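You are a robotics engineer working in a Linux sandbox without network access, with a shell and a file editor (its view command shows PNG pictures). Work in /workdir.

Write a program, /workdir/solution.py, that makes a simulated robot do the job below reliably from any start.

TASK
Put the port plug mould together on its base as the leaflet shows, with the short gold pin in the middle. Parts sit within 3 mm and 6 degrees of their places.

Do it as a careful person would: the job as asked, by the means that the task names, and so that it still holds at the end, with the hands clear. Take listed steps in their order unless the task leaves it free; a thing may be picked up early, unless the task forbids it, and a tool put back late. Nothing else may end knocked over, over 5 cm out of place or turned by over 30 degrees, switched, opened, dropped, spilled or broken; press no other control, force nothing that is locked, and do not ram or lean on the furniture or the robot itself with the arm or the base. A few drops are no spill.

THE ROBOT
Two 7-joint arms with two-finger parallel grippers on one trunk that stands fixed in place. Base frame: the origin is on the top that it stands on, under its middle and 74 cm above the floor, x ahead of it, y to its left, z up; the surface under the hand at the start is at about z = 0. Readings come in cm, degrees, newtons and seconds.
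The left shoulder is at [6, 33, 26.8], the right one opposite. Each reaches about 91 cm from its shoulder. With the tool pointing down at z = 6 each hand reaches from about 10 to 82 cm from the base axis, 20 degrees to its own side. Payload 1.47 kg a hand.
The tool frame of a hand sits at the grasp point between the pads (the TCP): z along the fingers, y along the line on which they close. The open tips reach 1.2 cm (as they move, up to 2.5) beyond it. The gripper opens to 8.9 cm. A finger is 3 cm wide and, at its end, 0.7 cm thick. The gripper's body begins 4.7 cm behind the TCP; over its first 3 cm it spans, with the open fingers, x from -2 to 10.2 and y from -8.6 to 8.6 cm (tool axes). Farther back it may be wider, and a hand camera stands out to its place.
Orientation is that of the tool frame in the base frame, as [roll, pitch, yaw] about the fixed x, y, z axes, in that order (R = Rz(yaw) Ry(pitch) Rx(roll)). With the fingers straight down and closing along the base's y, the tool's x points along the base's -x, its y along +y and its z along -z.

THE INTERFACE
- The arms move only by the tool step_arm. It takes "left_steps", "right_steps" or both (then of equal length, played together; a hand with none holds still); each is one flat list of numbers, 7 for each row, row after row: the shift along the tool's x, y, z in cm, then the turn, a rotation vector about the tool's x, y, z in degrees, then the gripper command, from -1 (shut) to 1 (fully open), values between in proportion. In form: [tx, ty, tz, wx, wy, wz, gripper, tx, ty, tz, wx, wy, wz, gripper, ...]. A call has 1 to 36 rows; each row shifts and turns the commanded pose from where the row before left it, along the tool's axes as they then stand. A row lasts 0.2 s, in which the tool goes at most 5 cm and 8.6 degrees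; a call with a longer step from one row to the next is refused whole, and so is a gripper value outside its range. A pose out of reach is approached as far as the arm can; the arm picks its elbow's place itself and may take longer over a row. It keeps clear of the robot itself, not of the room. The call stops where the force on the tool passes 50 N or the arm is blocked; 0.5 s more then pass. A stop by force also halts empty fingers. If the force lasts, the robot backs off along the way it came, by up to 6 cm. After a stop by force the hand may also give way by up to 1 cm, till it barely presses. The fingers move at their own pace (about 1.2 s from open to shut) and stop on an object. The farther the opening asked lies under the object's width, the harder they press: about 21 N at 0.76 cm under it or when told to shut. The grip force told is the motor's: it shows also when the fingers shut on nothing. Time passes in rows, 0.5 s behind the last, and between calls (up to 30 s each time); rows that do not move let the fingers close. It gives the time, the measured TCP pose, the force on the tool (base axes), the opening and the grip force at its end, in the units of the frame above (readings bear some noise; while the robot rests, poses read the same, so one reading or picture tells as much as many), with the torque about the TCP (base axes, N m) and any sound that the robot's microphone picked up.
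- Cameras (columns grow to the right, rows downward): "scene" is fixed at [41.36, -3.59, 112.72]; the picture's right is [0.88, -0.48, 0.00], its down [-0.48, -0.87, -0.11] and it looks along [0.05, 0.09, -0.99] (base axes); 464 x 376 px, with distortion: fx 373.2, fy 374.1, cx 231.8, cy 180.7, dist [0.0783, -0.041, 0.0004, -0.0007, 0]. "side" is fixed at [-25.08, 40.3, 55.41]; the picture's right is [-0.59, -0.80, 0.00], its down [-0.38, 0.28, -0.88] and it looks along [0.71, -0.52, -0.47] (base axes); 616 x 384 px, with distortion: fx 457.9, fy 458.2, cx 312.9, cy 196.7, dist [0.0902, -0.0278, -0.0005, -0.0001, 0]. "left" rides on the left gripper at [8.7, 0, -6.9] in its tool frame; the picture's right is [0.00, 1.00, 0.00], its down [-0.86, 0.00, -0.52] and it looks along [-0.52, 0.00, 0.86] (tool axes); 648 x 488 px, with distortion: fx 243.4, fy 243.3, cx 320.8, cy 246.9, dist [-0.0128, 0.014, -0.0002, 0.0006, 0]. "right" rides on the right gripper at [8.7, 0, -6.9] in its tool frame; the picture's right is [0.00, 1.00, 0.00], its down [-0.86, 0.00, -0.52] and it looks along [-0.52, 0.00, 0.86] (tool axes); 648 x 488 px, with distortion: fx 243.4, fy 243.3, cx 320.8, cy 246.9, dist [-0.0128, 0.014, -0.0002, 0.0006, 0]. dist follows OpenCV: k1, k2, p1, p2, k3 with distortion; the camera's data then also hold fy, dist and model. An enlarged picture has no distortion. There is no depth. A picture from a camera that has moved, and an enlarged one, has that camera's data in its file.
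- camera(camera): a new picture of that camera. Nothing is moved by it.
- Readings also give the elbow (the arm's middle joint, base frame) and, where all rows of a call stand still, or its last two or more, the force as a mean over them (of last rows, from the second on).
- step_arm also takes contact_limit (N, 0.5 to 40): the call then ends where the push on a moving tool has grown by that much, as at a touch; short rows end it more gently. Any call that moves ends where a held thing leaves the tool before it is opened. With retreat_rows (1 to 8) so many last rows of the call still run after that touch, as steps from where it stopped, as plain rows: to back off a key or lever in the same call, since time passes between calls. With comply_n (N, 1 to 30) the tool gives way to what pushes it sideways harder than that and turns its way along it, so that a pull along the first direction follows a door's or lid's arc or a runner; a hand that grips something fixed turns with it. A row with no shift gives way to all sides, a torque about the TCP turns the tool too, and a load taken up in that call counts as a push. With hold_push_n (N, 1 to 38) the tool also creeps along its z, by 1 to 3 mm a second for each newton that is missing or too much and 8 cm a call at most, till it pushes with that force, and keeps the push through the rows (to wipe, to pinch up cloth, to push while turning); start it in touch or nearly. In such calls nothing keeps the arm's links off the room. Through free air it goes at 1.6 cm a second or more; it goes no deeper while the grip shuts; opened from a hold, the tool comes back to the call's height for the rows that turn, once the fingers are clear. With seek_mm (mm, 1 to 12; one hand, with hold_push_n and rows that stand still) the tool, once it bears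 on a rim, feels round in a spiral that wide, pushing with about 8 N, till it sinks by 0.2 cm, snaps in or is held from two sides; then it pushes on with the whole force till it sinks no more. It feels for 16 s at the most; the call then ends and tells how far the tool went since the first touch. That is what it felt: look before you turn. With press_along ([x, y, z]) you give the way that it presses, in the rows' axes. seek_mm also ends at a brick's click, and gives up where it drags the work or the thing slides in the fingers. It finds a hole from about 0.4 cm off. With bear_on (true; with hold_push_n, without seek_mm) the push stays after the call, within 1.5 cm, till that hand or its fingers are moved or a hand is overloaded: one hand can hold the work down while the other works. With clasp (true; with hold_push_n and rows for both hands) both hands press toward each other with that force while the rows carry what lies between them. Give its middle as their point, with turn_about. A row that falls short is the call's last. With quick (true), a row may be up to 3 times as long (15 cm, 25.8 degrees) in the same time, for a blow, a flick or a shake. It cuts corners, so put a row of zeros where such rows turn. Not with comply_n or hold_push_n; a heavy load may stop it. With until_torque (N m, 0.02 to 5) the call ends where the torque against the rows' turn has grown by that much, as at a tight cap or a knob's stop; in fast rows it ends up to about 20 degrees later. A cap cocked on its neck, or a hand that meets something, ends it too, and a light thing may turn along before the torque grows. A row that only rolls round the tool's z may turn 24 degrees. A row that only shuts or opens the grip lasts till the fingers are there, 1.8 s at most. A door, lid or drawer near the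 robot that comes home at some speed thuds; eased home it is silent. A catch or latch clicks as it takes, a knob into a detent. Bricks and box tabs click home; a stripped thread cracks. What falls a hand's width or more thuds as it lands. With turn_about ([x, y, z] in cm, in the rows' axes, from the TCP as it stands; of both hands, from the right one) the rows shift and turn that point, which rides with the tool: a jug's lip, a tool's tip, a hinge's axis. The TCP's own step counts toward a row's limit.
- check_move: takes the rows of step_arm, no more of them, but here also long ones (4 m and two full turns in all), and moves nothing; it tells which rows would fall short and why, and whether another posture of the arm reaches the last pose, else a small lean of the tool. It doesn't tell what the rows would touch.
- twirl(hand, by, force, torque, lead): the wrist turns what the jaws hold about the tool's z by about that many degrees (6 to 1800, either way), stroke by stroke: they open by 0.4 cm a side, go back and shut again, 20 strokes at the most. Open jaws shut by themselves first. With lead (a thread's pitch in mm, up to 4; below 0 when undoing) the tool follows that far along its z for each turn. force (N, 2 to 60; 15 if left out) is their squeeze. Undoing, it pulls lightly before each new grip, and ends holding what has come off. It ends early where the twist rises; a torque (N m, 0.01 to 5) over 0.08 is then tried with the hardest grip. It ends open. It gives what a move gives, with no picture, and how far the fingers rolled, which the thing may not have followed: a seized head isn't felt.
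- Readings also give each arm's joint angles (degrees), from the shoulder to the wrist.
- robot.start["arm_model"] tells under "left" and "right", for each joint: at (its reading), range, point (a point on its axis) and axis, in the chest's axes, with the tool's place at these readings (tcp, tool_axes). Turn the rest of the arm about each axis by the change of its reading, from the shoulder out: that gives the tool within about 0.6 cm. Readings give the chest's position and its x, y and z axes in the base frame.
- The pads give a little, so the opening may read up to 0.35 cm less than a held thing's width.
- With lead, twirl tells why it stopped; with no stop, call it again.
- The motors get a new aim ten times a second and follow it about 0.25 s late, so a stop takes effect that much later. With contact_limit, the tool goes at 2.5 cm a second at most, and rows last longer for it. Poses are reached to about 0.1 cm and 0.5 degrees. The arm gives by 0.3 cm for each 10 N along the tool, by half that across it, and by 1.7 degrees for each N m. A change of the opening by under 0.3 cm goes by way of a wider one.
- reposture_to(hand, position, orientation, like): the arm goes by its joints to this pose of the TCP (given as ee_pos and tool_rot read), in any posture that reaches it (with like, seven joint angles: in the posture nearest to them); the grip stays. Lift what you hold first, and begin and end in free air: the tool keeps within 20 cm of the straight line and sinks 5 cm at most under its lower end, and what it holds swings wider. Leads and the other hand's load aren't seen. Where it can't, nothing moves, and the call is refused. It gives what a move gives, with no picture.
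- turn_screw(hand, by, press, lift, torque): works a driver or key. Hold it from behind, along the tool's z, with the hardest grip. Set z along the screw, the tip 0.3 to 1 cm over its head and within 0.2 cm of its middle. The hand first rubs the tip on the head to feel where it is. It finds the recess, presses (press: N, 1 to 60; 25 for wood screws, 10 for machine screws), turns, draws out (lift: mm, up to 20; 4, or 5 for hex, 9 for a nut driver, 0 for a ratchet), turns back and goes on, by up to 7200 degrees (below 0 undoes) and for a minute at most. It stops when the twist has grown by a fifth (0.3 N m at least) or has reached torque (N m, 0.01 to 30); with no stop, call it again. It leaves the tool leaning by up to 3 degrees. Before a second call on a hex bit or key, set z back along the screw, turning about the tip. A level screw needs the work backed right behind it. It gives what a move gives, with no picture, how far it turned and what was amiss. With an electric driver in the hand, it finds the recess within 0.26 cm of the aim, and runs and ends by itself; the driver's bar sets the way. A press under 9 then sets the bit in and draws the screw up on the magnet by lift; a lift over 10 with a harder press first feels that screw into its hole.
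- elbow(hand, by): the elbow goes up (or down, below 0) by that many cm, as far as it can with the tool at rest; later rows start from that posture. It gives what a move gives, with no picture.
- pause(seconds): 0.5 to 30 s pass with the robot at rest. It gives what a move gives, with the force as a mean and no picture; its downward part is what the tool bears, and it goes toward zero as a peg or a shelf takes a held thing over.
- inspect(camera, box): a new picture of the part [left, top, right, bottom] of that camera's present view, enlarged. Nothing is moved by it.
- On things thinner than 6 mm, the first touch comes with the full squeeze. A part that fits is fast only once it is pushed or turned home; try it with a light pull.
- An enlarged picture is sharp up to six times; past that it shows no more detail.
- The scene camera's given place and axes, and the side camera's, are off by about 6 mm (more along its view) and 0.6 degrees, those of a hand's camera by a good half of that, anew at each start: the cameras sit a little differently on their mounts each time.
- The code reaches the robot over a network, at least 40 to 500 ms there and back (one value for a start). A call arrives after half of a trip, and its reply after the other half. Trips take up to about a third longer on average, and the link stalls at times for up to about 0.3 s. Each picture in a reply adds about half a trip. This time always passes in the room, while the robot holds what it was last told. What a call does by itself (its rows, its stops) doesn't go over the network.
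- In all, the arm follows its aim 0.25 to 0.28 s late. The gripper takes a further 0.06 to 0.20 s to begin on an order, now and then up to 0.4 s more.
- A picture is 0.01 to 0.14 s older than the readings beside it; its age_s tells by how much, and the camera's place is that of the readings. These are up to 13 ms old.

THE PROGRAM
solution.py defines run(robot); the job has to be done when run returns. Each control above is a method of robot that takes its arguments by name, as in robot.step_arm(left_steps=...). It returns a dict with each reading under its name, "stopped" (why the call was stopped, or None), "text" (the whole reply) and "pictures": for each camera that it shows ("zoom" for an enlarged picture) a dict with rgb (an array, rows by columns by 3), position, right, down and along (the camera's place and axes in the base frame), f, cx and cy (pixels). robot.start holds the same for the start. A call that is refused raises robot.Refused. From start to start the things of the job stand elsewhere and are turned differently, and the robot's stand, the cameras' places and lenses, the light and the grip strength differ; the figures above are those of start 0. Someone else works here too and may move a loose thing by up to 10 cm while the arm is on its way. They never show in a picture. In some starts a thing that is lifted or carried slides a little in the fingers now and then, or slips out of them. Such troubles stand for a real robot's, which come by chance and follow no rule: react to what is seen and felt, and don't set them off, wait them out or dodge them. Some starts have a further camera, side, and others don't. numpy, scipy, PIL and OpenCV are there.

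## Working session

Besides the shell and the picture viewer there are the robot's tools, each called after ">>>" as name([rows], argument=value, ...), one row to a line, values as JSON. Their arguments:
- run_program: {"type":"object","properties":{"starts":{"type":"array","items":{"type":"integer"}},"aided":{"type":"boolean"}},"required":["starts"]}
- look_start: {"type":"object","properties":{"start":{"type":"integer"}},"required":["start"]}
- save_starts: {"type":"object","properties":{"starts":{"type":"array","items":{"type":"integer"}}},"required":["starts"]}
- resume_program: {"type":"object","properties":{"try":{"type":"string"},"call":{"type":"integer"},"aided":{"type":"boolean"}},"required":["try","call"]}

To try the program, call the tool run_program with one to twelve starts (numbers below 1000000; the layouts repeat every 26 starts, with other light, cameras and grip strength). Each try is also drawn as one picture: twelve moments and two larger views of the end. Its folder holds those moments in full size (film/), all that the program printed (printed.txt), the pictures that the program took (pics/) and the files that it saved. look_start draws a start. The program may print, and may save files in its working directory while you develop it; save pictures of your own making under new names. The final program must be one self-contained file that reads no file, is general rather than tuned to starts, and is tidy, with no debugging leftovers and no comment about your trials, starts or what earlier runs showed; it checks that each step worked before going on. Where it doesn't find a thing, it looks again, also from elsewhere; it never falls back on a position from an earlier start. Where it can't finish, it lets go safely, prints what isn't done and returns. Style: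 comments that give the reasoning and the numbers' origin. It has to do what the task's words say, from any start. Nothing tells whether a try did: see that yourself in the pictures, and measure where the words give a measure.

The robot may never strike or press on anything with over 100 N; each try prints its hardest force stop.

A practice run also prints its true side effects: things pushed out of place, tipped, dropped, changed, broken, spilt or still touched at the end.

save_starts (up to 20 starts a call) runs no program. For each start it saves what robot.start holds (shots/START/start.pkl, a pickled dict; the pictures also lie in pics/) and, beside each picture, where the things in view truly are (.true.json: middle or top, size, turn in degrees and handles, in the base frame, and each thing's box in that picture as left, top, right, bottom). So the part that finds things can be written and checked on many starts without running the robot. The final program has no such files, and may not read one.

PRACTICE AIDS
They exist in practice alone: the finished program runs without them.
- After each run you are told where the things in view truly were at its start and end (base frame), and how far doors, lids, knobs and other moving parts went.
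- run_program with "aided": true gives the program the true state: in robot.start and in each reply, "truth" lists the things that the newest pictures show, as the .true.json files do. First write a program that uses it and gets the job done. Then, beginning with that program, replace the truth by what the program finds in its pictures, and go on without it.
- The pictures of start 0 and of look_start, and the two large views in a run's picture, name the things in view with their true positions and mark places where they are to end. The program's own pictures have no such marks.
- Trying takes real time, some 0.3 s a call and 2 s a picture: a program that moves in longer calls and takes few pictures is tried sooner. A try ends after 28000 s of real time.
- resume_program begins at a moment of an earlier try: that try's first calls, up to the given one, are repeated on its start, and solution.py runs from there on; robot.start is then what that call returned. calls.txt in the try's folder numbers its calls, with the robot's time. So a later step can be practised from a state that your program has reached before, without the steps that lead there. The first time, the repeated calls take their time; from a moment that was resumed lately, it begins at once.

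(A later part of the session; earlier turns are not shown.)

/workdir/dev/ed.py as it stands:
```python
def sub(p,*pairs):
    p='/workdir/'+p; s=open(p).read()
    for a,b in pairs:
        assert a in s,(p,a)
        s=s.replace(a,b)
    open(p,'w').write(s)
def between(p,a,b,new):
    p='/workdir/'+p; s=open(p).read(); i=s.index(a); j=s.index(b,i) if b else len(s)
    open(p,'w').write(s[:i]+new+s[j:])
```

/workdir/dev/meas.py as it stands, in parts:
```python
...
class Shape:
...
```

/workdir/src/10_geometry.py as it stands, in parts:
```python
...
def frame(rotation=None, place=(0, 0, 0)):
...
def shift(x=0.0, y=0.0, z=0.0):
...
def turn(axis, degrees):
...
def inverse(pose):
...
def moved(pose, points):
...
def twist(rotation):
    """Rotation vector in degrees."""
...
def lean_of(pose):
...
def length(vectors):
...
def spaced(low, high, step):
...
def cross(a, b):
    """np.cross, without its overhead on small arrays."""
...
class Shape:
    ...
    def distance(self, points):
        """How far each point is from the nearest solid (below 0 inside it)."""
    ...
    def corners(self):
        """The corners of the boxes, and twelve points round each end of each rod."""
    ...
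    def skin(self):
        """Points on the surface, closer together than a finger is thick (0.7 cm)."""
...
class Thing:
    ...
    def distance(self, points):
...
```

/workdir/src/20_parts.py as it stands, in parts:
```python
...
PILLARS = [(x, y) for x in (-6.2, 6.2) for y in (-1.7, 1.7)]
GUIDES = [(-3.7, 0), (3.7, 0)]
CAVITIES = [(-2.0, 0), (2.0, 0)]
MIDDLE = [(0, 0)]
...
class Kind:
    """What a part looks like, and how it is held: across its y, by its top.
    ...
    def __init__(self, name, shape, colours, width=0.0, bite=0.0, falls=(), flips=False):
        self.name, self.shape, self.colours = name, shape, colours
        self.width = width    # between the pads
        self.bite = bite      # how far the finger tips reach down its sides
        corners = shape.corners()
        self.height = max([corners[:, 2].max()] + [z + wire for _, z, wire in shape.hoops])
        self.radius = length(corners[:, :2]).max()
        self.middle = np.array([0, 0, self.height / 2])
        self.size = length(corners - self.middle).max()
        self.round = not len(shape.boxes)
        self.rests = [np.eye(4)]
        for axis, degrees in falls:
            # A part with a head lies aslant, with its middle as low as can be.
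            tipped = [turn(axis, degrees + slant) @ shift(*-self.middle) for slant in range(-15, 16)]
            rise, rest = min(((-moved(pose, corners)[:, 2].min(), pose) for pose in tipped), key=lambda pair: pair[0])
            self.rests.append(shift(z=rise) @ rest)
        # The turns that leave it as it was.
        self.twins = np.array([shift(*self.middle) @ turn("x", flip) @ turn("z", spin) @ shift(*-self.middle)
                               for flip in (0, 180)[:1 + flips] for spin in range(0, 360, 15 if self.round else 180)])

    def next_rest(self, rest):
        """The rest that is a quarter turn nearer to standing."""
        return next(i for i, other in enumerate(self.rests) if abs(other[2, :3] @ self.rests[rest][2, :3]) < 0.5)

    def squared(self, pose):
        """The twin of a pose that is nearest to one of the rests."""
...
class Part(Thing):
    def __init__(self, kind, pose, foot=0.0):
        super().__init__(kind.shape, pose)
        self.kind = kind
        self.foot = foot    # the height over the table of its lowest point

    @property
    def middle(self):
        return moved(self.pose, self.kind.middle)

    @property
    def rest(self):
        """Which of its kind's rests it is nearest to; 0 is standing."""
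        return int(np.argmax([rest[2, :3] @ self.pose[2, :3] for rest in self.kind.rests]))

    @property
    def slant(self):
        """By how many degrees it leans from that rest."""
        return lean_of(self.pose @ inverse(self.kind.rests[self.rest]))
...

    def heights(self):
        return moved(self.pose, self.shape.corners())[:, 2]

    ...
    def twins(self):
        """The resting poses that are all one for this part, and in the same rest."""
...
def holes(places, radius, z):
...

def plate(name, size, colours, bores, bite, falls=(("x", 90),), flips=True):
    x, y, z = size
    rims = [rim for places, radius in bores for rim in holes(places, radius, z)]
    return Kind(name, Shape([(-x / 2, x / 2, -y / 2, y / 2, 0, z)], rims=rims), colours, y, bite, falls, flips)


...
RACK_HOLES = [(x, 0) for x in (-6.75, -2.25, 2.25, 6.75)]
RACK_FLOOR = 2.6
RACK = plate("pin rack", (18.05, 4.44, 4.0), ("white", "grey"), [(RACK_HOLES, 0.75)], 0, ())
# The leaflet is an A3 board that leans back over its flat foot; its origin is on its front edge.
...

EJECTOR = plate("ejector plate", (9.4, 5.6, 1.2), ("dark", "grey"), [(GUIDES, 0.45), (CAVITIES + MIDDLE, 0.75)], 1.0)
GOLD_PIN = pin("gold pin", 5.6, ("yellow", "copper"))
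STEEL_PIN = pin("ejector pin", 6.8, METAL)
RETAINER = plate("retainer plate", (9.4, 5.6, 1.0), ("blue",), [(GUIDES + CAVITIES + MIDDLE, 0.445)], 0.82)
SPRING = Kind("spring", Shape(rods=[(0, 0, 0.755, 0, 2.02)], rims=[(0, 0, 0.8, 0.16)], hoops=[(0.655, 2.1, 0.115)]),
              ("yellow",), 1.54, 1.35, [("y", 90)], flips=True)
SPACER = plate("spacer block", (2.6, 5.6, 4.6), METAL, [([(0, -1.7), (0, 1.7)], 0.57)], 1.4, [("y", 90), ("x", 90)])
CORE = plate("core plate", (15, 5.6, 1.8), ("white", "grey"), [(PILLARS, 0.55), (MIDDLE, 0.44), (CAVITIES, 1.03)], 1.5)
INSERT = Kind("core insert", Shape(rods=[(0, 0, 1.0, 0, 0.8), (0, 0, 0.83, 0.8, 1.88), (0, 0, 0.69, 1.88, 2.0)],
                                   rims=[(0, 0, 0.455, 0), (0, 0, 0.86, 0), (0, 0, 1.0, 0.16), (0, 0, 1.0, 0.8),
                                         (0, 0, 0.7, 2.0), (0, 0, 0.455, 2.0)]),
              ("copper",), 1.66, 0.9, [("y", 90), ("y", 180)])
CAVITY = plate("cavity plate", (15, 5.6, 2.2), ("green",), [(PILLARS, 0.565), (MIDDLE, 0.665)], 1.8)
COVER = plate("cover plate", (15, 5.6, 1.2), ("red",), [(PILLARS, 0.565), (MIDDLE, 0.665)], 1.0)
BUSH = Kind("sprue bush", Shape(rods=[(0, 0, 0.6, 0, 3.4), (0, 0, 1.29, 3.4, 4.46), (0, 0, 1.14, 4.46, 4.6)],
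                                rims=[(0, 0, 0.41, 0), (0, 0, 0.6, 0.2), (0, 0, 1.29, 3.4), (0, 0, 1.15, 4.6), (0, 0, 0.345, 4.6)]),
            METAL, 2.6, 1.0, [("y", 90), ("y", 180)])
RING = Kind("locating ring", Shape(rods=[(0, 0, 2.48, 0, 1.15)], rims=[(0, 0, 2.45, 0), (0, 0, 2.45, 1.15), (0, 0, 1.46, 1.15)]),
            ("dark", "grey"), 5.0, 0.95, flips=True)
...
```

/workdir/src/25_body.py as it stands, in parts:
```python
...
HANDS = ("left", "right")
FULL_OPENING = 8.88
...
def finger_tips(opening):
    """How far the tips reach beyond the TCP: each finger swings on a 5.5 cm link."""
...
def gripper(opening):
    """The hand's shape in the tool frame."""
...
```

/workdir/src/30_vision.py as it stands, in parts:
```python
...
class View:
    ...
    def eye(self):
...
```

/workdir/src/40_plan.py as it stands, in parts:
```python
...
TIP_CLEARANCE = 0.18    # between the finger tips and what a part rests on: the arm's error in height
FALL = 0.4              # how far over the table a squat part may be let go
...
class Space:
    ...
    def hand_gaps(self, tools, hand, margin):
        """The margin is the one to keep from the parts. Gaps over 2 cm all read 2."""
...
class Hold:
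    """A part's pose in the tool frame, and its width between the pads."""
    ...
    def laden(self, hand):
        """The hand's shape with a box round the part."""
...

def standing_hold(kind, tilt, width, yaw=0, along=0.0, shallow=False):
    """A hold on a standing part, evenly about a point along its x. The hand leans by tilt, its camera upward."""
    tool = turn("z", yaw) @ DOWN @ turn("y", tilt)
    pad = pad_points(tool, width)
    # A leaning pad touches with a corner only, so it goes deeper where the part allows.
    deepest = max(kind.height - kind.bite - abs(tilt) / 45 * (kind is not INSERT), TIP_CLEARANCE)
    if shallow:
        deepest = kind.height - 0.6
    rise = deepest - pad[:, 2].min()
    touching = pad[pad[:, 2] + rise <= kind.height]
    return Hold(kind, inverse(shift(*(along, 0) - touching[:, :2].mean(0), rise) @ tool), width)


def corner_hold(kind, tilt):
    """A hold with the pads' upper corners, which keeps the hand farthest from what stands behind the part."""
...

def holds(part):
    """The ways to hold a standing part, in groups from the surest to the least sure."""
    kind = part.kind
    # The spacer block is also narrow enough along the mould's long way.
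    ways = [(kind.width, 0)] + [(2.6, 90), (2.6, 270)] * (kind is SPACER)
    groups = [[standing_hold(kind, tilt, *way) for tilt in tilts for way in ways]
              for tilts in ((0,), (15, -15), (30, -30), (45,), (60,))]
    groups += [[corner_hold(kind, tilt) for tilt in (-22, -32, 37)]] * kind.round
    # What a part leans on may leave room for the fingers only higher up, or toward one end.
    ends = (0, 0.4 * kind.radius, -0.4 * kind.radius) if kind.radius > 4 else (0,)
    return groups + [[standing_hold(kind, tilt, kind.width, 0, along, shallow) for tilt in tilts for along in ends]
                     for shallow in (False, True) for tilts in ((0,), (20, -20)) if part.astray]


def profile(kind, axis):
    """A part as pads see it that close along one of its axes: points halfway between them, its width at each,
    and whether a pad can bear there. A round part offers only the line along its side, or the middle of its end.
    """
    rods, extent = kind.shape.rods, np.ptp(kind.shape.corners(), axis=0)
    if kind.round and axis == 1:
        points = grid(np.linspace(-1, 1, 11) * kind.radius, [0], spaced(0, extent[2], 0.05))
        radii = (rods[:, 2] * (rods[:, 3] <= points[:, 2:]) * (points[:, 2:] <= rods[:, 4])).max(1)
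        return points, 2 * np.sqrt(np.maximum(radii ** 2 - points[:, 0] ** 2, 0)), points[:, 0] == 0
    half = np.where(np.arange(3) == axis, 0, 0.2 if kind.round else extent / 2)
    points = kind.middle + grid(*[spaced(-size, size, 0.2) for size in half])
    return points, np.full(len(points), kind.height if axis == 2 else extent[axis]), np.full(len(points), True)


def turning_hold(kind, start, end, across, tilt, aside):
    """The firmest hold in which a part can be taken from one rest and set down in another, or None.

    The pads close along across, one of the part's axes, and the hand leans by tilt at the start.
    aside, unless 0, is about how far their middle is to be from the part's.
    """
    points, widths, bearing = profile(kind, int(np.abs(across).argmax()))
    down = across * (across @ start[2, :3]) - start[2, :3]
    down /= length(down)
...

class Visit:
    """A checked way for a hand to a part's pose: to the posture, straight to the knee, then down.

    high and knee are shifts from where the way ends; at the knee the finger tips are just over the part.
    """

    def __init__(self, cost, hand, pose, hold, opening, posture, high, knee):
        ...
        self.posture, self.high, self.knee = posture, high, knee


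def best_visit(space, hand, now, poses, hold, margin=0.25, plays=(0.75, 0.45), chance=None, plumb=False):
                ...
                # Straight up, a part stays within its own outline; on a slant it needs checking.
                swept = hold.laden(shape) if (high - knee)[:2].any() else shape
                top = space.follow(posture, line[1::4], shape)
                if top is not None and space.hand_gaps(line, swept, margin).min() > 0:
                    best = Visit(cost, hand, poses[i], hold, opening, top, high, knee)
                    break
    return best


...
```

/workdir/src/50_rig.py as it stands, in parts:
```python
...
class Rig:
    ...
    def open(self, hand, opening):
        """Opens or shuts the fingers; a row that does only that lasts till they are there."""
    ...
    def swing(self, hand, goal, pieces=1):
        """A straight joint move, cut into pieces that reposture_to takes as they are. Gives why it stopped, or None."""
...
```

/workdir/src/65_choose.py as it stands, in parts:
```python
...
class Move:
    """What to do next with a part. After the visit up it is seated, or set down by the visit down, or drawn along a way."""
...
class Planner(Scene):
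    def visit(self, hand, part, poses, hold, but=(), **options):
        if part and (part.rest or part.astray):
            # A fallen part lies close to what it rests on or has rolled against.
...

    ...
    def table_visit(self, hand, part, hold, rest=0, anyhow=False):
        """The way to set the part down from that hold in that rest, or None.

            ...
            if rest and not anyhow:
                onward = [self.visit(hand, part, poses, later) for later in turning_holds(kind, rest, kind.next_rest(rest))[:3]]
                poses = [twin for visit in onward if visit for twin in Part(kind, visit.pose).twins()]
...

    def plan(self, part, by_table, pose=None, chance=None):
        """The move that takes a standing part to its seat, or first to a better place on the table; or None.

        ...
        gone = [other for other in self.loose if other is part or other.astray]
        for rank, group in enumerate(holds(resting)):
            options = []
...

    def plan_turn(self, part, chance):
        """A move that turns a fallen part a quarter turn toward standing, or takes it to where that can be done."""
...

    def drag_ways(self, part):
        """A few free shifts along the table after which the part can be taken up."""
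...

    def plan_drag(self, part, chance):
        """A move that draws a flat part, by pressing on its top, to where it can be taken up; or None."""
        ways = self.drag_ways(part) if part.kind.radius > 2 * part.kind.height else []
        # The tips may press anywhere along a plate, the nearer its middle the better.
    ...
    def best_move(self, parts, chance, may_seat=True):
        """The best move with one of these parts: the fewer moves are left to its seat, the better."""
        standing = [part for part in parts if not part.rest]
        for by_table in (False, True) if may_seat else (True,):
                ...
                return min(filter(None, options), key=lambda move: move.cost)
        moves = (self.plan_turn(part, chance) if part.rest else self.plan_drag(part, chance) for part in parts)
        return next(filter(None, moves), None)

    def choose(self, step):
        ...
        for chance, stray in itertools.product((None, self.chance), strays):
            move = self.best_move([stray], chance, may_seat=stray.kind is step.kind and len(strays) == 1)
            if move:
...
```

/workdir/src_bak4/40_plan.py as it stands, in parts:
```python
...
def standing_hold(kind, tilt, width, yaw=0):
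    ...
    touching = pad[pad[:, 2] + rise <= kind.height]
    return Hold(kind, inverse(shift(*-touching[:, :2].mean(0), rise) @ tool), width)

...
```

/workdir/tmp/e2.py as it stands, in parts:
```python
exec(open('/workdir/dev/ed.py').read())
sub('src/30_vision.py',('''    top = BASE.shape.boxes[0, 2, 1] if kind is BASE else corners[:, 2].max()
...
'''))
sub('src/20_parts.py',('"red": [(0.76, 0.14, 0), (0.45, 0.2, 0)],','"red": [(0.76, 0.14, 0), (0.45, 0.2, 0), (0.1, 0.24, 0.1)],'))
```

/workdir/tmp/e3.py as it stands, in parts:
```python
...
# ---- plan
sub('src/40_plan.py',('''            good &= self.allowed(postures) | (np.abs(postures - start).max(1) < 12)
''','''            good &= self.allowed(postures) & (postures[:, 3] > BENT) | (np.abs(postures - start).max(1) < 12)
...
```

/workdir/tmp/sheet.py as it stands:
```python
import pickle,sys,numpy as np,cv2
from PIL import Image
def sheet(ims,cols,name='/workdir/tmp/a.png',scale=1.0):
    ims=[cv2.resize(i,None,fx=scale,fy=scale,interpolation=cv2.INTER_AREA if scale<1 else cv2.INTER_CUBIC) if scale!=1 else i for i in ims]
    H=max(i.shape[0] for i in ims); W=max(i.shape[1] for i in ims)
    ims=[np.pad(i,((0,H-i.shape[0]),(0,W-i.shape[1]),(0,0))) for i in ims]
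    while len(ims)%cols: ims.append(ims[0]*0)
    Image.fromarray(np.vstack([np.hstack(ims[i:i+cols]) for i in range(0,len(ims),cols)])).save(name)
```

```bash
cd /workdir; awk -F'[][ ]' '$2>=509' runs/022_start1024/log.txt | grep -E "swing|REFUSED|EXAM|ODD|rows" | sed 's/off \[[^]]*\]//; s/F \[.*\] w/w/' | cut -c1-170 | head -40; awk -F'[][ ]' '$2>=419 && $2<=423' runs/022_start1007/log.txt | grep -E "ejector|SETB" | cut -c1-150 | head -5; python3 tmp/show.py 022_start1013 455 490 789 825 822 793
```

```text
[510 t700 c122] swing l x1 (54.98,40.29,24.20 yaw62.4 lean25.1)  q [-16  18  -1  91  18  89  42] dq [ 1  0 -1  0  0  0  0] w 2.29 
[517 t702 c123] ODD ejector pin (-14.73,-4.62,0.18 yaw63.4 lean80.9) 1.37
[519 t713 c125] swing l x2 (-11.89,22.60,75.14 yaw-49.2 lean73.2)  q [-38 -48 -24 100 154 163  25] dq [-126   20  -36    0  132   90   -2] w 2.29 
[522 t717 c125] REFUSED reposture_to it found no way there; nothing moved [112. -74.  59.  82.  -8.  59. -19.]
[530 t725 c125] swing l x8 (-33.79,67.82,65.89 yaw126.5 lean78.5)  q [111 -74  59  82  -7  59 -19] dq [0 0 0 0 0 0 0] w 2.29 
[530 t725 c125] swing l x11 (-33.79,67.82,65.89 yaw126.5 lean78.5)  q [111 -74  59  82  -7  59 -19] dq [0 0 0 0 0 0 0] w 2.29 
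[532 t729 c125] swing l x2 (-15.96,6.39,16.95 yaw113.2 lean14.9)  q [ 116  -25   21  152   -7   46 -107] dq [-1  0  1  0  0  0 -1] w 2.29 
[536 t738 c128] swing l x2 (-47.40,58.33,63.13 yaw76.9 lean62.2)  q [ 108  -34   75   77    4   54 -105] dq [ 0  1  1  0 -2  0  1] w 2.29 
[538 t743 c128] swing l x2 (17.00,20.09,97.11 yaw-158.8 lean64.2)  q [ 109  -56  -12   90  -16   28 -130] dq [ 1  0  0  0 -1  0  1] w 2.29 
[540 t748 c128] swing l x2 (8.90,-2.65,18.33 yaw-55.3 lean6.3)  q [ 76 -18   5 143  10  56  21] dq [-1  0  1  0  0  0  0] w 2.29 
[541 t750 c128] swing l x1 (-3.38,-7.93,17.06 yaw-31.6 lean15.0)  q [ 91  -1   5 127  16  61  56] dq [-5  0  5  0  0  0  0] w 2.29 
[544 t757 c132] swing l x1 (-3.34,-8.68,20.82 yaw-32.7 lean13.2)  q [ 91  -6   5 127  16  61  56] dq [0 0 0 0 0 0 0] w 2.29 
[546 t762 c132] swing l x2 (45.29,22.40,59.08 yaw-15.2 lean10.0)  q [ 44   0 -29  55   0 115   0] dq [ 29   0 -29   0   0   0   0] w 2.29 
[547 t769 c136] swing r x1 (12.97,-1.46,72.93 yaw155.4 lean32.3)  q [ 70  -3  -7  33  20 121 -74] dq [-9  1  7 -1  2  1 -1] w 1.54 
[548 t771 c136] swing r x1 (-13.87,-13.08,72.71 yaw157.2 lean37.1)  q [ 81 -23  11  57  39 116 -36] dq [ 0  0  0  0 -1  0  0] w 1.54 
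[549 t772 c136] swing r x1 (-22.55,-29.98,77.52 yaw-143.4 lean48.0)  q [112 -21   8  52  54 114 -50] dq [-2  0  1  0  1  1  0] w 1.54 
[550 t774 c136] swing r x1 (-26.13,-42.82,60.43 yaw-148.5 lean57.9)  q [127   1  35  70  62 136 -19] dq [-7  0  7  0  0  0  0] w 1.54 
[551 t776 c136] swing r x1 (-24.97,-2.82,14.32 yaw-179.2 lean27.9)  q [142  16   3 111 -17  77 -29] dq [-3  0  3  0  0  0  0] w 1.54 
[553 t778 c139] EXAMINE wide ejector pin (-2.52,-4.05,0.00 yaw42.6 lean0.0) 0.74 3
[555 t813 c174] swing r x2 (-24.60,-29.90,74.71 yaw76.6 lean38.4)  q [124  -8  56  33 -19 119  84] dq [-7 -1  3  0  2  0 -1] w 1.54 
[556 t814 c174] swing r x1 (-3.25,-10.46,69.42 yaw36.0 lean29.9)  q [ 81 -21  30  53 -14 124  61] dq [0 0 0 0 0 0 0] w 1.54 
[558 t819 c174] swing r x2 (51.98,-4.56,19.06 yaw-62.4 lean0.2)  q [ 33  15  -1 104   0  61  94] dq [ 1  0 -1  0  0  0  0] w 1.54 
[561 t824 c174] swing r x1 (55.20,1.11,19.07 yaw7.6 lean0.2)  q [34 27  1 87 -1 66 28] dq [-1  0  1  0 -1  0  0] w 1.54 
[564 t828 c174] swing r x1 (47.85,6.00,19.08 yaw107.5 lean0.3)  q [ 41  22   3  95  -1  64 -64] dq [-2  0  3  0 -1  0  1] w 1.54 
[567 t831 c174] swing r x1 (41.67,10.87,14.40 yaw127.4 lean27.9)  q [ 59  31   3  90 -28  73 -55] dq [-2  0  3  0 -1  0  1] w 1.54 
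[569 t832 c180] EXAMINE wide ejector pin (55.29,4.51,1.63 yaw178.8 lean87.4) 0.90 4
[570 t841 c180] swing r x1 (56.81,1.51,18.89 yaw-30.6 lean0.1)  q [35 30  0 83  0 67 65] dq [0 0 0 0 0 0 0] w 1.54 
[573 t844 c180] swing r x1 (57.57,5.40,18.88 yaw9.4 lean0.1)  q [36 37  0 72  0 71 28] dq [0 0 0 0 0 0 0] w 1.54 
[576 t848 c180] swing r x1 (50.11,10.00,18.86 yaw109.2 lean0.2)  q [ 44  30   0  82   0  67 -65] dq [0 0 0 0 0 0 0] w 1.54 
[579 t851 c180] swing r x1 (43.71,14.73,14.23 yaw129.4 lean28.1)  q [ 63  40  -3  76 -25  76 -60] dq [ 2  0 -3  0  2  0 -1] w 1.54 
[581 t852 c187] EXAMINE close ejector pin (48.71,4.52,1.63 yaw1.7 lean87.7) 0.85 4 foot 0.9337227226483363
[581 t852 c187] ODD ejector pin (103.62,-48.37,0.79 yaw-88.8 lean89.4) 1.30
[582 t861 c188] swing r x1 (33.65,19.86,24.19 yaw123.1 lean25.2)  q [ 71  41   0  57 -20  98 -52] dq [0 0 0 0 0 0 0] w 1.54 
[589 t862 c189] ODD ejector pin (17.61,-40.32,-0.04 yaw37.6 lean76.4) 1.32
[590 t869 c189] swing r x1 (24.31,-29.33,16.99 yaw51.3 lean14.8)  q [  0 -49  19 163   5  76 -42] dq [ 1  0 -1  0  0  0  0] w 1.54 
[593 t872 c189] swing r x1 (22.28,-24.72,14.33 yaw71.3 lean28.0)  q [  0 -42  43 160   9  76 -46] dq [ 2  1 -2  0 -2  0  2] w 1.54 
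[595 t873 c191] EXAMINE wide ejector pin (19.11,-26.00,-0.27 yaw-78.3 lean23.2) 0.78 2
[595 t873 c192] ODD ejector pin (112.40,-29.44,0.58 yaw129.1 lean68.4) 1.38
[596 t879 c192] swing r x1 (39.70,-7.72,30.95 yaw-21.9 lean10.2)  q [ 32  -7   1 110   8  82  52] dq [-1  0  1  0  0  0  0] w 1.54 
[603 t880 c194] ODD ejector pin (-5.84,-47.28,1.58 yaw167.4 lean64.5) 1.37
[423 t668 c126] fit ejector_plate [423] (54.84,-8.28,1.10 yaw164.4 lean11.6) d [-0.03 -0.06 -0.  ] [ 0.   -0.   -0.15] share 0.49 n209Traceback (most recent call last):
  File "/workdir/tmp/show.py", line 13, in <module>
    ims.append(np.array(Image.open(pics[pk.index(int(n))]).convert('RGB')))
                                        ~~~~~~~~^^^^^^^^
ValueError: 822 is not in list
```

```bash
cd /workdir; ls runs/022_start1013/fits/*.pkl | sed 's/.*\///; s/.pkl//' | awk '$1>=476 && $1<=491 || $1>=776 && $1<=826' | paste -sd' '; ls runs/022_start1007/fits/*.pkl | sed 's/.*\///; s/.pkl//' | awk '$1>=405 && $1<=424' | paste -sd' '; cat > tmp/raw.py <<'EOF'
import sys,glob,os,numpy as np
sys.path.insert(0,'/workdir/tmp')
from sheet import sheet
from PIL import Image
ims=[]
for a in sys.argv[1:]:
    if ':' in a:
        run=glob.glob(f'/workdir/runs/*{a.split(":")[0]}*')[-1]; a=a.split(':')[1]
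        pics=[f for f in sorted(glob.glob(run+'/pics/*.png'),key=lambda f:int(os.path.basename(f).split('_')[0])) if not os.path.basename(f).startswith('000_')]
        pk=[int(os.path.basename(p)[:4]) for p in sorted(glob.glob(run+'/fits/*.pkl'))]
    ims.append(np.array(Image.open(pics[int(np.argmin(np.abs(np.array(pk)-int(a))))]).convert('RGB')))
c=1 if len(ims)==1 else 2 if len(ims)<5 else 3 if len(ims)<10 else 4
sheet(ims,c,scale={1:1.3,2:0.9,3:0.7,4:0.55}[c])
EOF
python3 tmp/raw.py 022_start1013:484 490 786 789 825 022_start1007:412 418 423 022_start1008:200
```

```text
0478 0481 0484 0487 0490 0776 0780 0783 0786 0789 0794 0795 0798 0801 0806 0809 0810 0813 0814 0825
0406 0409 0412 0415 0418 0423 0424
```

View /workdir/tmp/a.png

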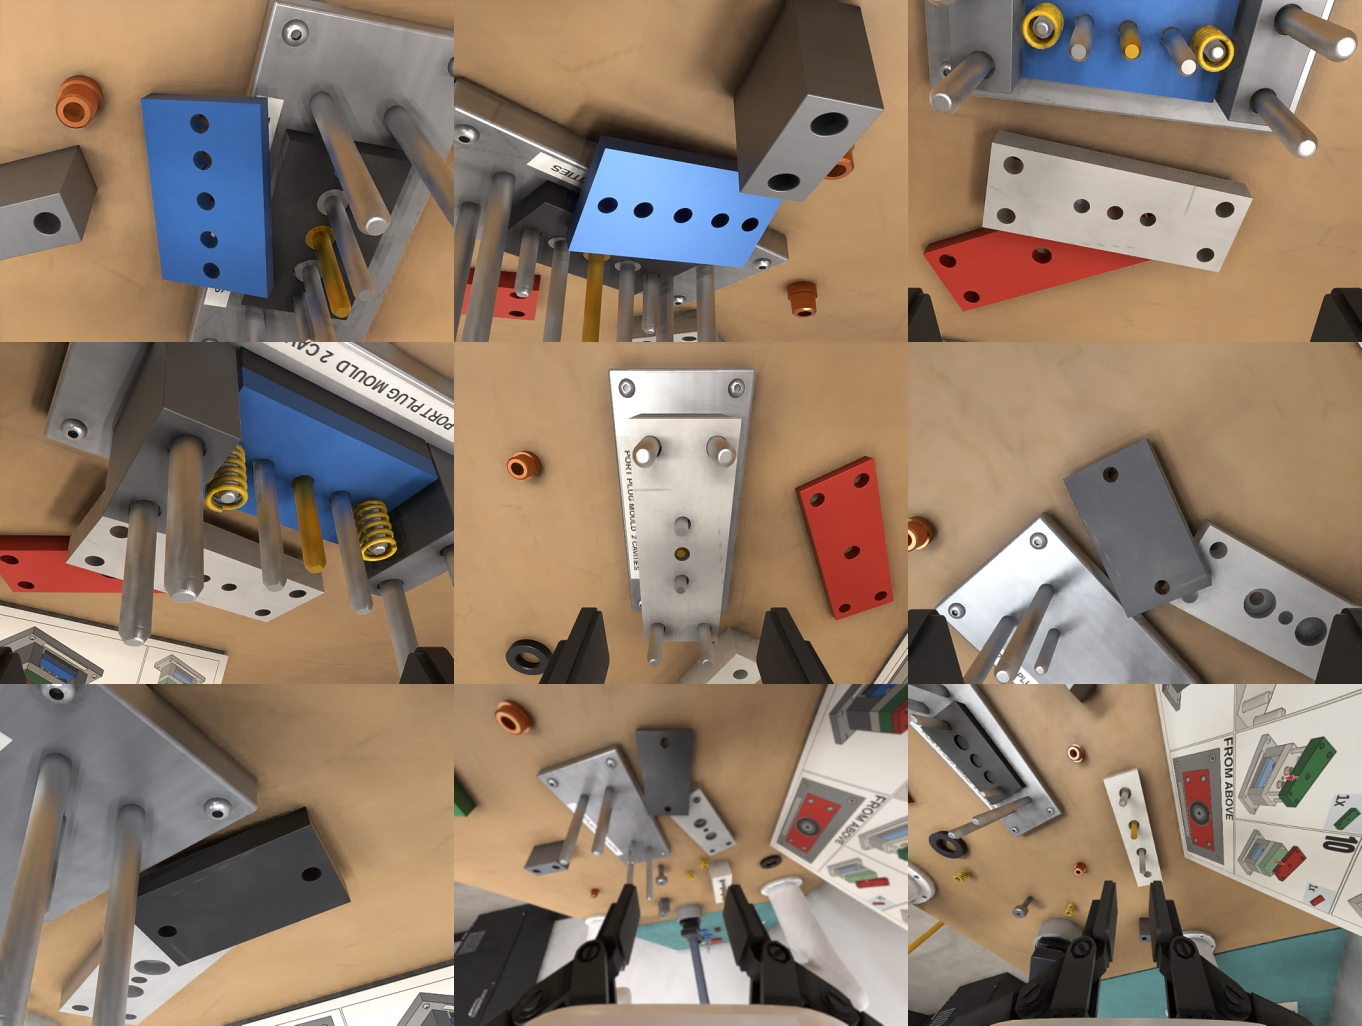

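```bash
cd /workdir; cp -r src src_bak5; export OMP_NUM_THREADS=1; cat > tmp/e.py <<'EOF'
exec(open('/workdir/dev/ed.py').read())
sub('src/20_parts.py',
('''for slant in range(-15, 16)]''','''for slant in (range(-15, 16) if self.round else [0])]'''),
('''    def next_rest(self, rest):
        """The rest that is a quarter turn nearer to standing."""
        return next(i for i, other in enumerate(self.rests) if abs(other[2, :3] @ self.rests[rest][2, :3]) < 0.5)

''',''),
('''    def heights(self):''','''    @property
    def fallen(self):
        return bool(self.rest) or self.astray

    def heights(self):'''),
('''def plate(name, size, colours, bores, bite, falls=(("x", 90),), flips=True):
    x, y, z = size
    rims = [rim for places, radius in bores for rim in holes(places, radius, z)]
    return Kind(name, Shape([(-x / 2, x / 2, -y / 2, y / 2, 0, z)], rims=rims), colours, y, bite, falls, flips)
''','''def plate(name, size, colours, bite, bores, below=None):
    """The bores show on its top, and also underneath unless others are given for that side."""
    x, y, z = size
    rims = [rim for side, height in ((bores, z), (below or bores, 0)) for places, radius in side for rim in holes(places, radius, height)]
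    falls = [("y", 90), ("x", 90)] + [("y", 180)] * bool(below)
    return Kind(name, Shape([(-x / 2, x / 2, -y / 2, y / 2, 0, z)], rims=rims), colours, y, bite, falls, flips=not below)
'''),
('''[(RACK_HOLES, 0.75)], 0, ())''','''0, [(RACK_HOLES, 0.75)])'''),
('''("dark", "grey"), [(GUIDES, 0.45), (CAVITIES + MIDDLE, 0.75)], 1.0)''','''("dark", "grey"), 1.0,
                [(GUIDES, 0.45), (CAVITIES + MIDDLE, 0.75)], [(GUIDES, 0.45)])'''),
('''("blue",), [(GUIDES + CAVITIES + MIDDLE, 0.445)], 0.82)''','''("blue",), 0.82, [(GUIDES + CAVITIES + MIDDLE, 0.445)])'''),
('''METAL, [([(0, -1.7), (0, 1.7)], 0.57)], 1.4, [("y", 90), ("x", 90)])''','''METAL, 1.4, [([(0, -1.7), (0, 1.7)], 0.57)])'''),
('''("white", "grey"), [(PILLARS, 0.55), (MIDDLE, 0.44), (CAVITIES, 1.03)], 1.5)''','''("white", "grey"), 1.5,
             [(PILLARS, 0.55), (MIDDLE, 0.44), (CAVITIES, 1.03)], [(PILLARS, 0.55), (MIDDLE + CAVITIES, 0.44)])'''),
('''("green",), [(PILLARS, 0.565), (MIDDLE, 0.665)], 1.8)''','''("green",), 1.8,
               [(PILLARS, 0.565), (MIDDLE, 0.665)], [(PILLARS, 0.565), (MIDDLE, 0.665), (CAVITIES, 1.05)])'''),
('''("red",), [(PILLARS, 0.565), (MIDDLE, 0.665)], 1.0)''','''("red",), 1.0, [(PILLARS, 0.565), (MIDDLE, 0.665)])'''),
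)
sub('src/40_plan.py',
('''def standing_hold(kind, tilt, width, yaw=0, along=0.0, shallow=False):
    """A hold on a standing part, evenly about a point along its x. The hand leans by tilt, its camera upward."""''',
'''def standing_hold(kind, tilt, width, yaw):
    """A hold on a standing part, evenly about its middle. The hand leans by tilt, its camera upward."""'''),
('''    if shallow:
        deepest = kind.height - 0.6
''',''),
('''shift(*(along, 0) - touching[:, :2].mean(0), rise)''','''shift(*-touching[:, :2].mean(0), rise)'''),
)
between('src/40_plan.py','def holds(part):','def profile(','''def holds(kind):
    """The ways to hold a standing part, in groups from the surest to the least sure."""
    # The spacer block is also narrow enough along the mould's long way.
    ways = [(kind.width, 0)] + [(2.6, 90), (2.6, 270)] * (kind is SPACER)
    groups = [[standing_hold(kind, tilt, *way) for tilt in tilts for way in ways]
              for tilts in ((0,), (15, -15), (30, -30), (45,), (60,))]
    return groups + [[corner_hold(kind, tilt) for tilt in (-22, -32, 37)]] * kind.round


''')
between('src/40_plan.py','def turning_hold(','class Visit:','''def pinches(kind, start, end, across, tilt, step, lifts):
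    """Holds in which a part can be taken from one rest and set down in another, each with its merit.

    The pads close along across, one of the part's axes, and the hand leans by tilt at the start. The holds are
    step apart along the pads, whose tips stay higher by one of the lifts than the table would allow at the end.
    """
    points, widths, bearing = profile(kind, int(np.abs(across).argmax()))
    down = across * (across @ start[2, :3]) - start[2, :3]
    down /= length(down)
    tool = frame(np.column_stack([cross(across, down), across, down]), kind.middle) @ turn("y", tilt)
    if widths.max() > FULL_OPENING - 1 or lean_of(end @ tool) < 180 - 72:
        return
    x, _, z = moved(inverse(tool), points).T
    hand = gripper(widths.max() + 1).corners() - (0, 0, finger_tips(widths.max() + 1))
    for along, lift in itertools.product(spaced(-4.8, 4.8, step), lifts):
        # The tips go as deep as the table allows in both rests, while the part stays 1.5 cm from the palm.
        deep = min(z[np.abs(x - along) < 3].min(initial=9) + 5.5,
                   *[(moved(rest @ tool @ shift(along), hand)[:, 2].min() - TIP_CLEARANCE - rise) / -(rest @ tool)[2, 2]
                     for rest, rise in ((start, max(lift, 0)), (end, lift))])
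        outside = np.max([np.abs(x - along) - 1.6, z - deep, deep - 4 - z], 0)
        # The pads meet the widest piece that they cover or nearly cover, and give by 1 mm each.
        touching = bearing & (outside < 0) & (widths > widths[outside < 0.12].max(initial=0) - 0.2)
        if touching.sum() > 5 and outside[touching].min() < -0.15:
            span, width = math.hypot(np.ptp(x[touching]), np.ptp(z[touching])), widths[touching].max()
            # Held far from its middle, a heavy part would swing.
            merit = min(span, 1.5) - abs(lift) / 2 - 0.02 * (1 + kind.radius) * math.hypot(x[touching].mean(), z[touching].mean())
            yield merit, Hold(kind, inverse(tool @ shift(along, 0, deep - finger_tips(width))), width)


def level_axes(kind, *rests):
    """The part's axes along which pads can close, and are about level, in all these rests."""
    return [sign * axis for axis in np.eye(3)[[1, 0, 2]] for sign in (1, -1)
            if max(abs(axis @ rest[2, :3]) for rest in rests) < 0.3 and not (kind.round and axis[0])]


@functools.cache
def turning_holds(kind, rest):
    """The rest that is a quarter turn nearer to standing, and the holds that lead there, the handiest first."""
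    start = kind.rests[rest]
    # A squat part may be let go a little over the table, which lets the pads take more of it.
    lifts = (0, -FALL) if kind.round and kind.height < 3 else (0,)
    # A plate that stands on end leaves room for the hand only if that leans well away from it.
    tilts = (45, -45, 50, -40) if kind.radius > 4 else (60, -30, 66, -36, 50, -22)
    for index, end in enumerate(kind.rests):
        found = [max(pinches(kind, start, end, across, tilt, 0.1, lifts), key=lambda pair: pair[0], default=None)
                 for tilt in tilts for across in level_axes(kind, start, end) if abs(start[2, :3] @ end[2, :3]) < 0.5]
        if any(found):
            return index, [pair[1] for pair in found if pair]
    return rest, []


@functools.cache
def rescue_holds(kind, rest):
    """Many holds for taking a part out of a tight place and setting it down as it is, the firmest first."""
    rest = kind.rests[rest]
    found = [(merit - abs(tilt) / 150, hold) for tilt in (0, 15, -15, 30, -30, 45, 58, 70) for across in level_axes(kind, rest)
             for merit, hold in pinches(kind, rest, rest, across, tilt, 0.6, (0, 0.3, 0.9))]
    return [hold for _, hold in sorted(found, key=lambda pair: -pair[0])]


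''')
sub('src/40_plan.py',
('''                swept = hold.laden(shape) if (high - knee)[:2].any() else shape
''','''                swept = hold.laden(shape) if (high - knee)[:2].any() else shape
                # Nor may the hand graze the part itself, as it could a tall one.
                own = moved(hold.pose, hold.kind.shape.skin()) - (spaced(0, 1, 0.25)[:, None, None] * knee) @ tools[i][:3, :3]
                if hold.kind.size > 5 and lean_of(poses[i]) > 45 and shape.distance(own).min() < 0.1:
                    break
'''))
sub('src/65_choose.py',
('''        if part and (part.rest or part.astray):''','''        if part and part.fallen:'''),
('''for later in turning_holds(kind, rest, kind.next_rest(rest))[:3]]''','''for later in turning_holds(kind, rest)[1][:3]]'''),
('''enumerate(holds(resting))''','''enumerate(holds(part.kind))'''),
('''        standing = [part for part in parts if not part.rest]''','''        standing = [part for part in parts if not part.fallen]'''),
('''        moves = (self.plan_turn(part, chance) if part.rest else self.plan_drag(part, chance) for part in parts)
''','''        moves = (plan(part, chance) for plan in (self.plan_turn, self.plan_rescue, self.plan_drag) for part in parts)
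'''),
('''ways = self.drag_ways(part) if part.kind.radius > 2 * part.kind.height else []''','''ways = self.drag_ways(part) if part.kind.radius > 2 * part.kind.height and lean_of(part.pose) < 45 else []'''),
('''self.best_move([stray], chance, may_seat=stray.kind is step.kind and len(strays) == 1)''','''self.best_move([stray], chance)'''),
)
between('src/65_choose.py','    def plan_turn(','    def drag_ways(','''    def carry(self, part, hold, rest, chance):
        """The move that takes a part in this hold and sets it down in that rest, or None."""
        for hand in sorted(HANDS, key=lambda hand: hand != self.hand):
            up = self.visit(hand, part, part.twins(), hold, chance=chance)
            down = up and self.table_visit(hand, part, hold, rest)
            if down:
                return Move(part, up, down)
        return None

    def plan_turn(self, part, chance):
        """A move that turns a part that has tipped over a quarter turn toward standing, or None."""
        rest, turning = turning_holds(part.kind, part.rest) if part.rest else (0, [])
        return next(filter(None, (self.carry(part, hold, rest, chance) for hold in turning)), None)

    def plan_rescue(self, part, chance):
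        """A move that takes a fallen part, as it is, to where there is room to work on it; or None."""
        space, tried = self.space(self.hand, part, other_parked=True), []
        for hold in rescue_holds(part.kind, part.rest) if part.fallen else ():
            tools = hold.tool(part.twins())
            # Where the arm can't reach one hold, it won't reach its near likes either.
            like = sum(length(twist(hold.pose @ inverse(other.pose))) < 5 for other in tried)
            if like < 3 and space.hand_gaps(tools, gripper(hold.width + 0.5), 0.1).max() > 0:
                move = self.carry(part, hold, part.rest, chance)
                if move:
                    return move
                tried.append(hold)
        return None

''')
EOF
python3 tmp/e.py
cat > tmp/t57.py <<'EOF'
exec(open('/workdir/dev/lib.py').read())
for k in (EJECTOR,RETAINER,CORE,CAVITY,COVER,SPACER,STEEL_PIN,GOLD_PIN,SPRING,INSERT,BUSH,RING):
    for r in range(len(k.rests)):
        t=time.time(); a=turning_holds(k,r) if r else (0,[]); t1=time.time(); b=rescue_holds(k,r)
        print(k.name,r,'->',a[0],len(a[1]),[(round(180-lean_of(h.tool(k.rests[r]))),round(h.width,1)) for h in a[1]][:6],len(b),f'{t1-t:.1f} {time.time()-t1:.1f}')
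EOF
python3 tmp/t57.py
```

```text
ejector plate 0 -> 0 0 [] 426 0.0 0.1
ejector plate 1 -> 0 3 [(45, np.float64(5.6)), (50, np.float64(5.6)), (40, np.float64(5.6))] 1244 0.0 0.2
ejector plate 2 -> 1 4 [(45, np.float64(1.2)), (45, np.float64(1.2)), (50, np.float64(1.2)), (40, np.float64(1.2))] 766 0.1 0.1
ejector plate 3 -> 1 3 [(45, np.float64(5.6)), (50, np.float64(5.6)), (40, np.float64(5.6))] 426 0.0 0.1
retainer plate 0 -> 0 0 [] 396 0.0 0.1
retainer plate 1 -> 0 3 [(45, np.float64(5.6)), (50, np.float64(5.6)), (40, np.float64(5.6))] 1224 0.0 0.2
retainer plate 2 -> 1 4 [(45, np.float64(1.0)), (45, np.float64(1.0)), (50, np.float64(1.0)), (40, np.float64(1.0))] 766 0.1 0.1
core plate 0 -> 0 0 [] 738 0.0 0.1
core plate 1 -> 0 4 [(45, np.float64(5.6)), (45, np.float64(5.6)), (50, np.float64(5.6)), (40, np.float64(5.6))] 1430 0.1 0.3
core plate 2 -> 1 4 [(45, np.float64(1.8)), (45, np.float64(1.8)), (50, np.float64(1.8)), (40, np.float64(1.8))] 794 0.1 0.2
core plate 3 -> 1 4 [(45, np.float64(5.6)), (45, np.float64(5.6)), (50, np.float64(5.6)), (40, np.float64(5.6))] 738 0.1 0.1
cavity plate 0 -> 0 0 [] 758 0.0 0.1
cavity plate 1 -> 0 4 [(45, np.float64(5.6)), (45, np.float64(5.6)), (50, np.float64(5.6)), (40, np.float64(5.6))] 1458 0.0 0.1
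cavity plate 2 -> 1 4 [(45, np.float64(2.2)), (45, np.float64(2.2)), (50, np.float64(2.2)), (40, np.float64(2.2))] 794 0.0 0.1
cavity plate 3 -> 1 4 [(45, np.float64(5.6)), (45, np.float64(5.6)), (50, np.float64(5.6)), (40, np.float64(5.6))] 758 0.0 0.1
cover plate 0 -> 0 0 [] 490 0.0 0.1
cover plate 1 -> 0 3 [(45, np.float64(5.6)), (50, np.float64(5.6)), (40, np.float64(5.6))] 1412 0.0 0.2
cover plate 2 -> 1 4 [(45, np.float64(1.2)), (45, np.float64(1.2)), (50, np.float64(1.2)), (40, np.float64(1.2))] 794 0.1 0.1
spacer block 0 -> 0 0 [] 1070 0.0 0.2
spacer block 1 -> 0 6 [(60, np.float64(5.6)), (30, np.float64(5.6)), (66, np.float64(5.6)), (36, np.float64(5.6)), (50, np.float64(5.6)), (22, np.float64(5.6))] 1044 0.1 0.2
spacer block 2 -> 0 6 [(60, np.float64(2.6)), (30, np.float64(2.6)), (66, np.float64(2.6)), (36, np.float64(2.6)), (50, np.float64(2.6)), (22, np.float64(2.6))] 1086 0.1 0.2
ejector pin 0 -> 0 0 [] 302 0.0 0.1
ejector pin 1 -> 0 6 [(60, np.float64(0.8)), (30, np.float64(0.8)), (66, np.float64(0.8)), (36, np.float64(0.8)), (50, np.float64(0.8)), (22, np.float64(0.8))] 163 0.1 0.1
gold pin 0 -> 0 0 [] 190 0.0 0.1
gold pin 1 -> 0 6 [(60, np.float64(0.8)), (30, np.float64(0.8)), (66, np.float64(0.8)), (36, np.float64(0.8)), (50, np.float64(0.8)), (22, np.float64(0.8))] 145 0.1 0.2
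spring 0 -> 0 0 [] 178 0.0 0.1
spring 1 -> 0 6 [(60, np.float64(1.5)), (30, np.float64(1.5)), (66, np.float64(1.5)), (36, np.float64(1.5)), (50, np.float64(1.5)), (22, np.float64(1.5))] 171 0.1 0.1
core insert 0 -> 0 0 [] 112 0.0 0.0
core insert 1 -> 0 2 [(60, np.float64(1.7)), (66, np.float64(1.7))] 151 0.1 0.1
core insert 2 -> 1 6 [(60, np.float64(2.0)), (30, np.float64(2.0)), (66, np.float64(2.0)), (36, np.float64(2.0)), (50, np.float64(2.0)), (22, np.float64(2.0))] 168 0.1 0.1
sprue bush 0 -> 0 0 [] 228 0.0 0.1
sprue bush 1 -> 0 6 [(60, np.float64(2.6)), (30, np.float64(2.6)), (66, np.float64(2.6)), (36, np.float64(2.6)), (50, np.float64(2.6)), (22, np.float64(2.6))] 232 0.0 0.1
sprue bush 2 -> 1 4 [(60, np.float64(1.2)), (30, np.float64(1.2)), (66, np.float64(1.2)), (36, np.float64(1.2))] 134 0.0 0.1
locating ring 0 -> 0 0 [] 70 0.0 0.1
```

```bash
cd /workdir; ls; wc -l src/*.py; ls dev tmp | head -150
```

```text
dev
pics
runs
shots
solution.py
src
src_bak1
src_bak2
src_bak3
src_bak4
src_bak5
start0
tmp
   213 src/10_geometry.py
   194 src/20_parts.py
   131 src/25_body.py
   341 src/30_vision.py
   174 src/35_hunt.py
   365 src/40_plan.py
   158 src/50_rig.py
   300 src/60_scene.py
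   185 src/65_choose.py
   236 src/70_hands.py
   137 src/80_job.py
  2434 total
dev:
build.py
debug.py
ed.py
exp1.py
exp2.py
exp3.py
exp4.py
exp5.py
exp6.py
exp7.py
exp8.py
exp9.py
fake.py
fit0.py
kin0.py
lib.py
meas.py
mini.py

tmp:
a.png
armov.py
b.png
bases.pkl
c22.pkl
c5.pkl
carve.pkl
carve.py
col.py
col0.pkl
col43.pkl
e.py
e1.py
e2.py
e3.py
e4.py
ev.sh
gov.py
held.py
leaf.pkl
m22.pkl
mem.out
mon.sh
mon.txt
mont.py
o1.txt
o2.txt
raw.py
scene0.png
scene1.png
scene2.png
sheet.py
show.py
spheres.py
t1.py
t10.py
t11.py
t12.py
t13.py
t14.py
t15.py
t16.py
t2.py
t20.py
t21.py
t22.py
t23.py
t24.py
t25.out
t25.py
t26.py
t27.py
t28.py
t29.py
t3.py
t30.py
t31.py
t32.py
t33.py
t34.py
t35.py
t36.py
t37.py
t4.py
t40.py
t41.py
t42.py
t43.py
t44.py
t5.py
t50.py
t51.py
t52.py
t53.py
t54.py
t55.py
t56.py
t57.py
t6.py
t7.py
t8.py
t9.py
top.py
truth.py
```

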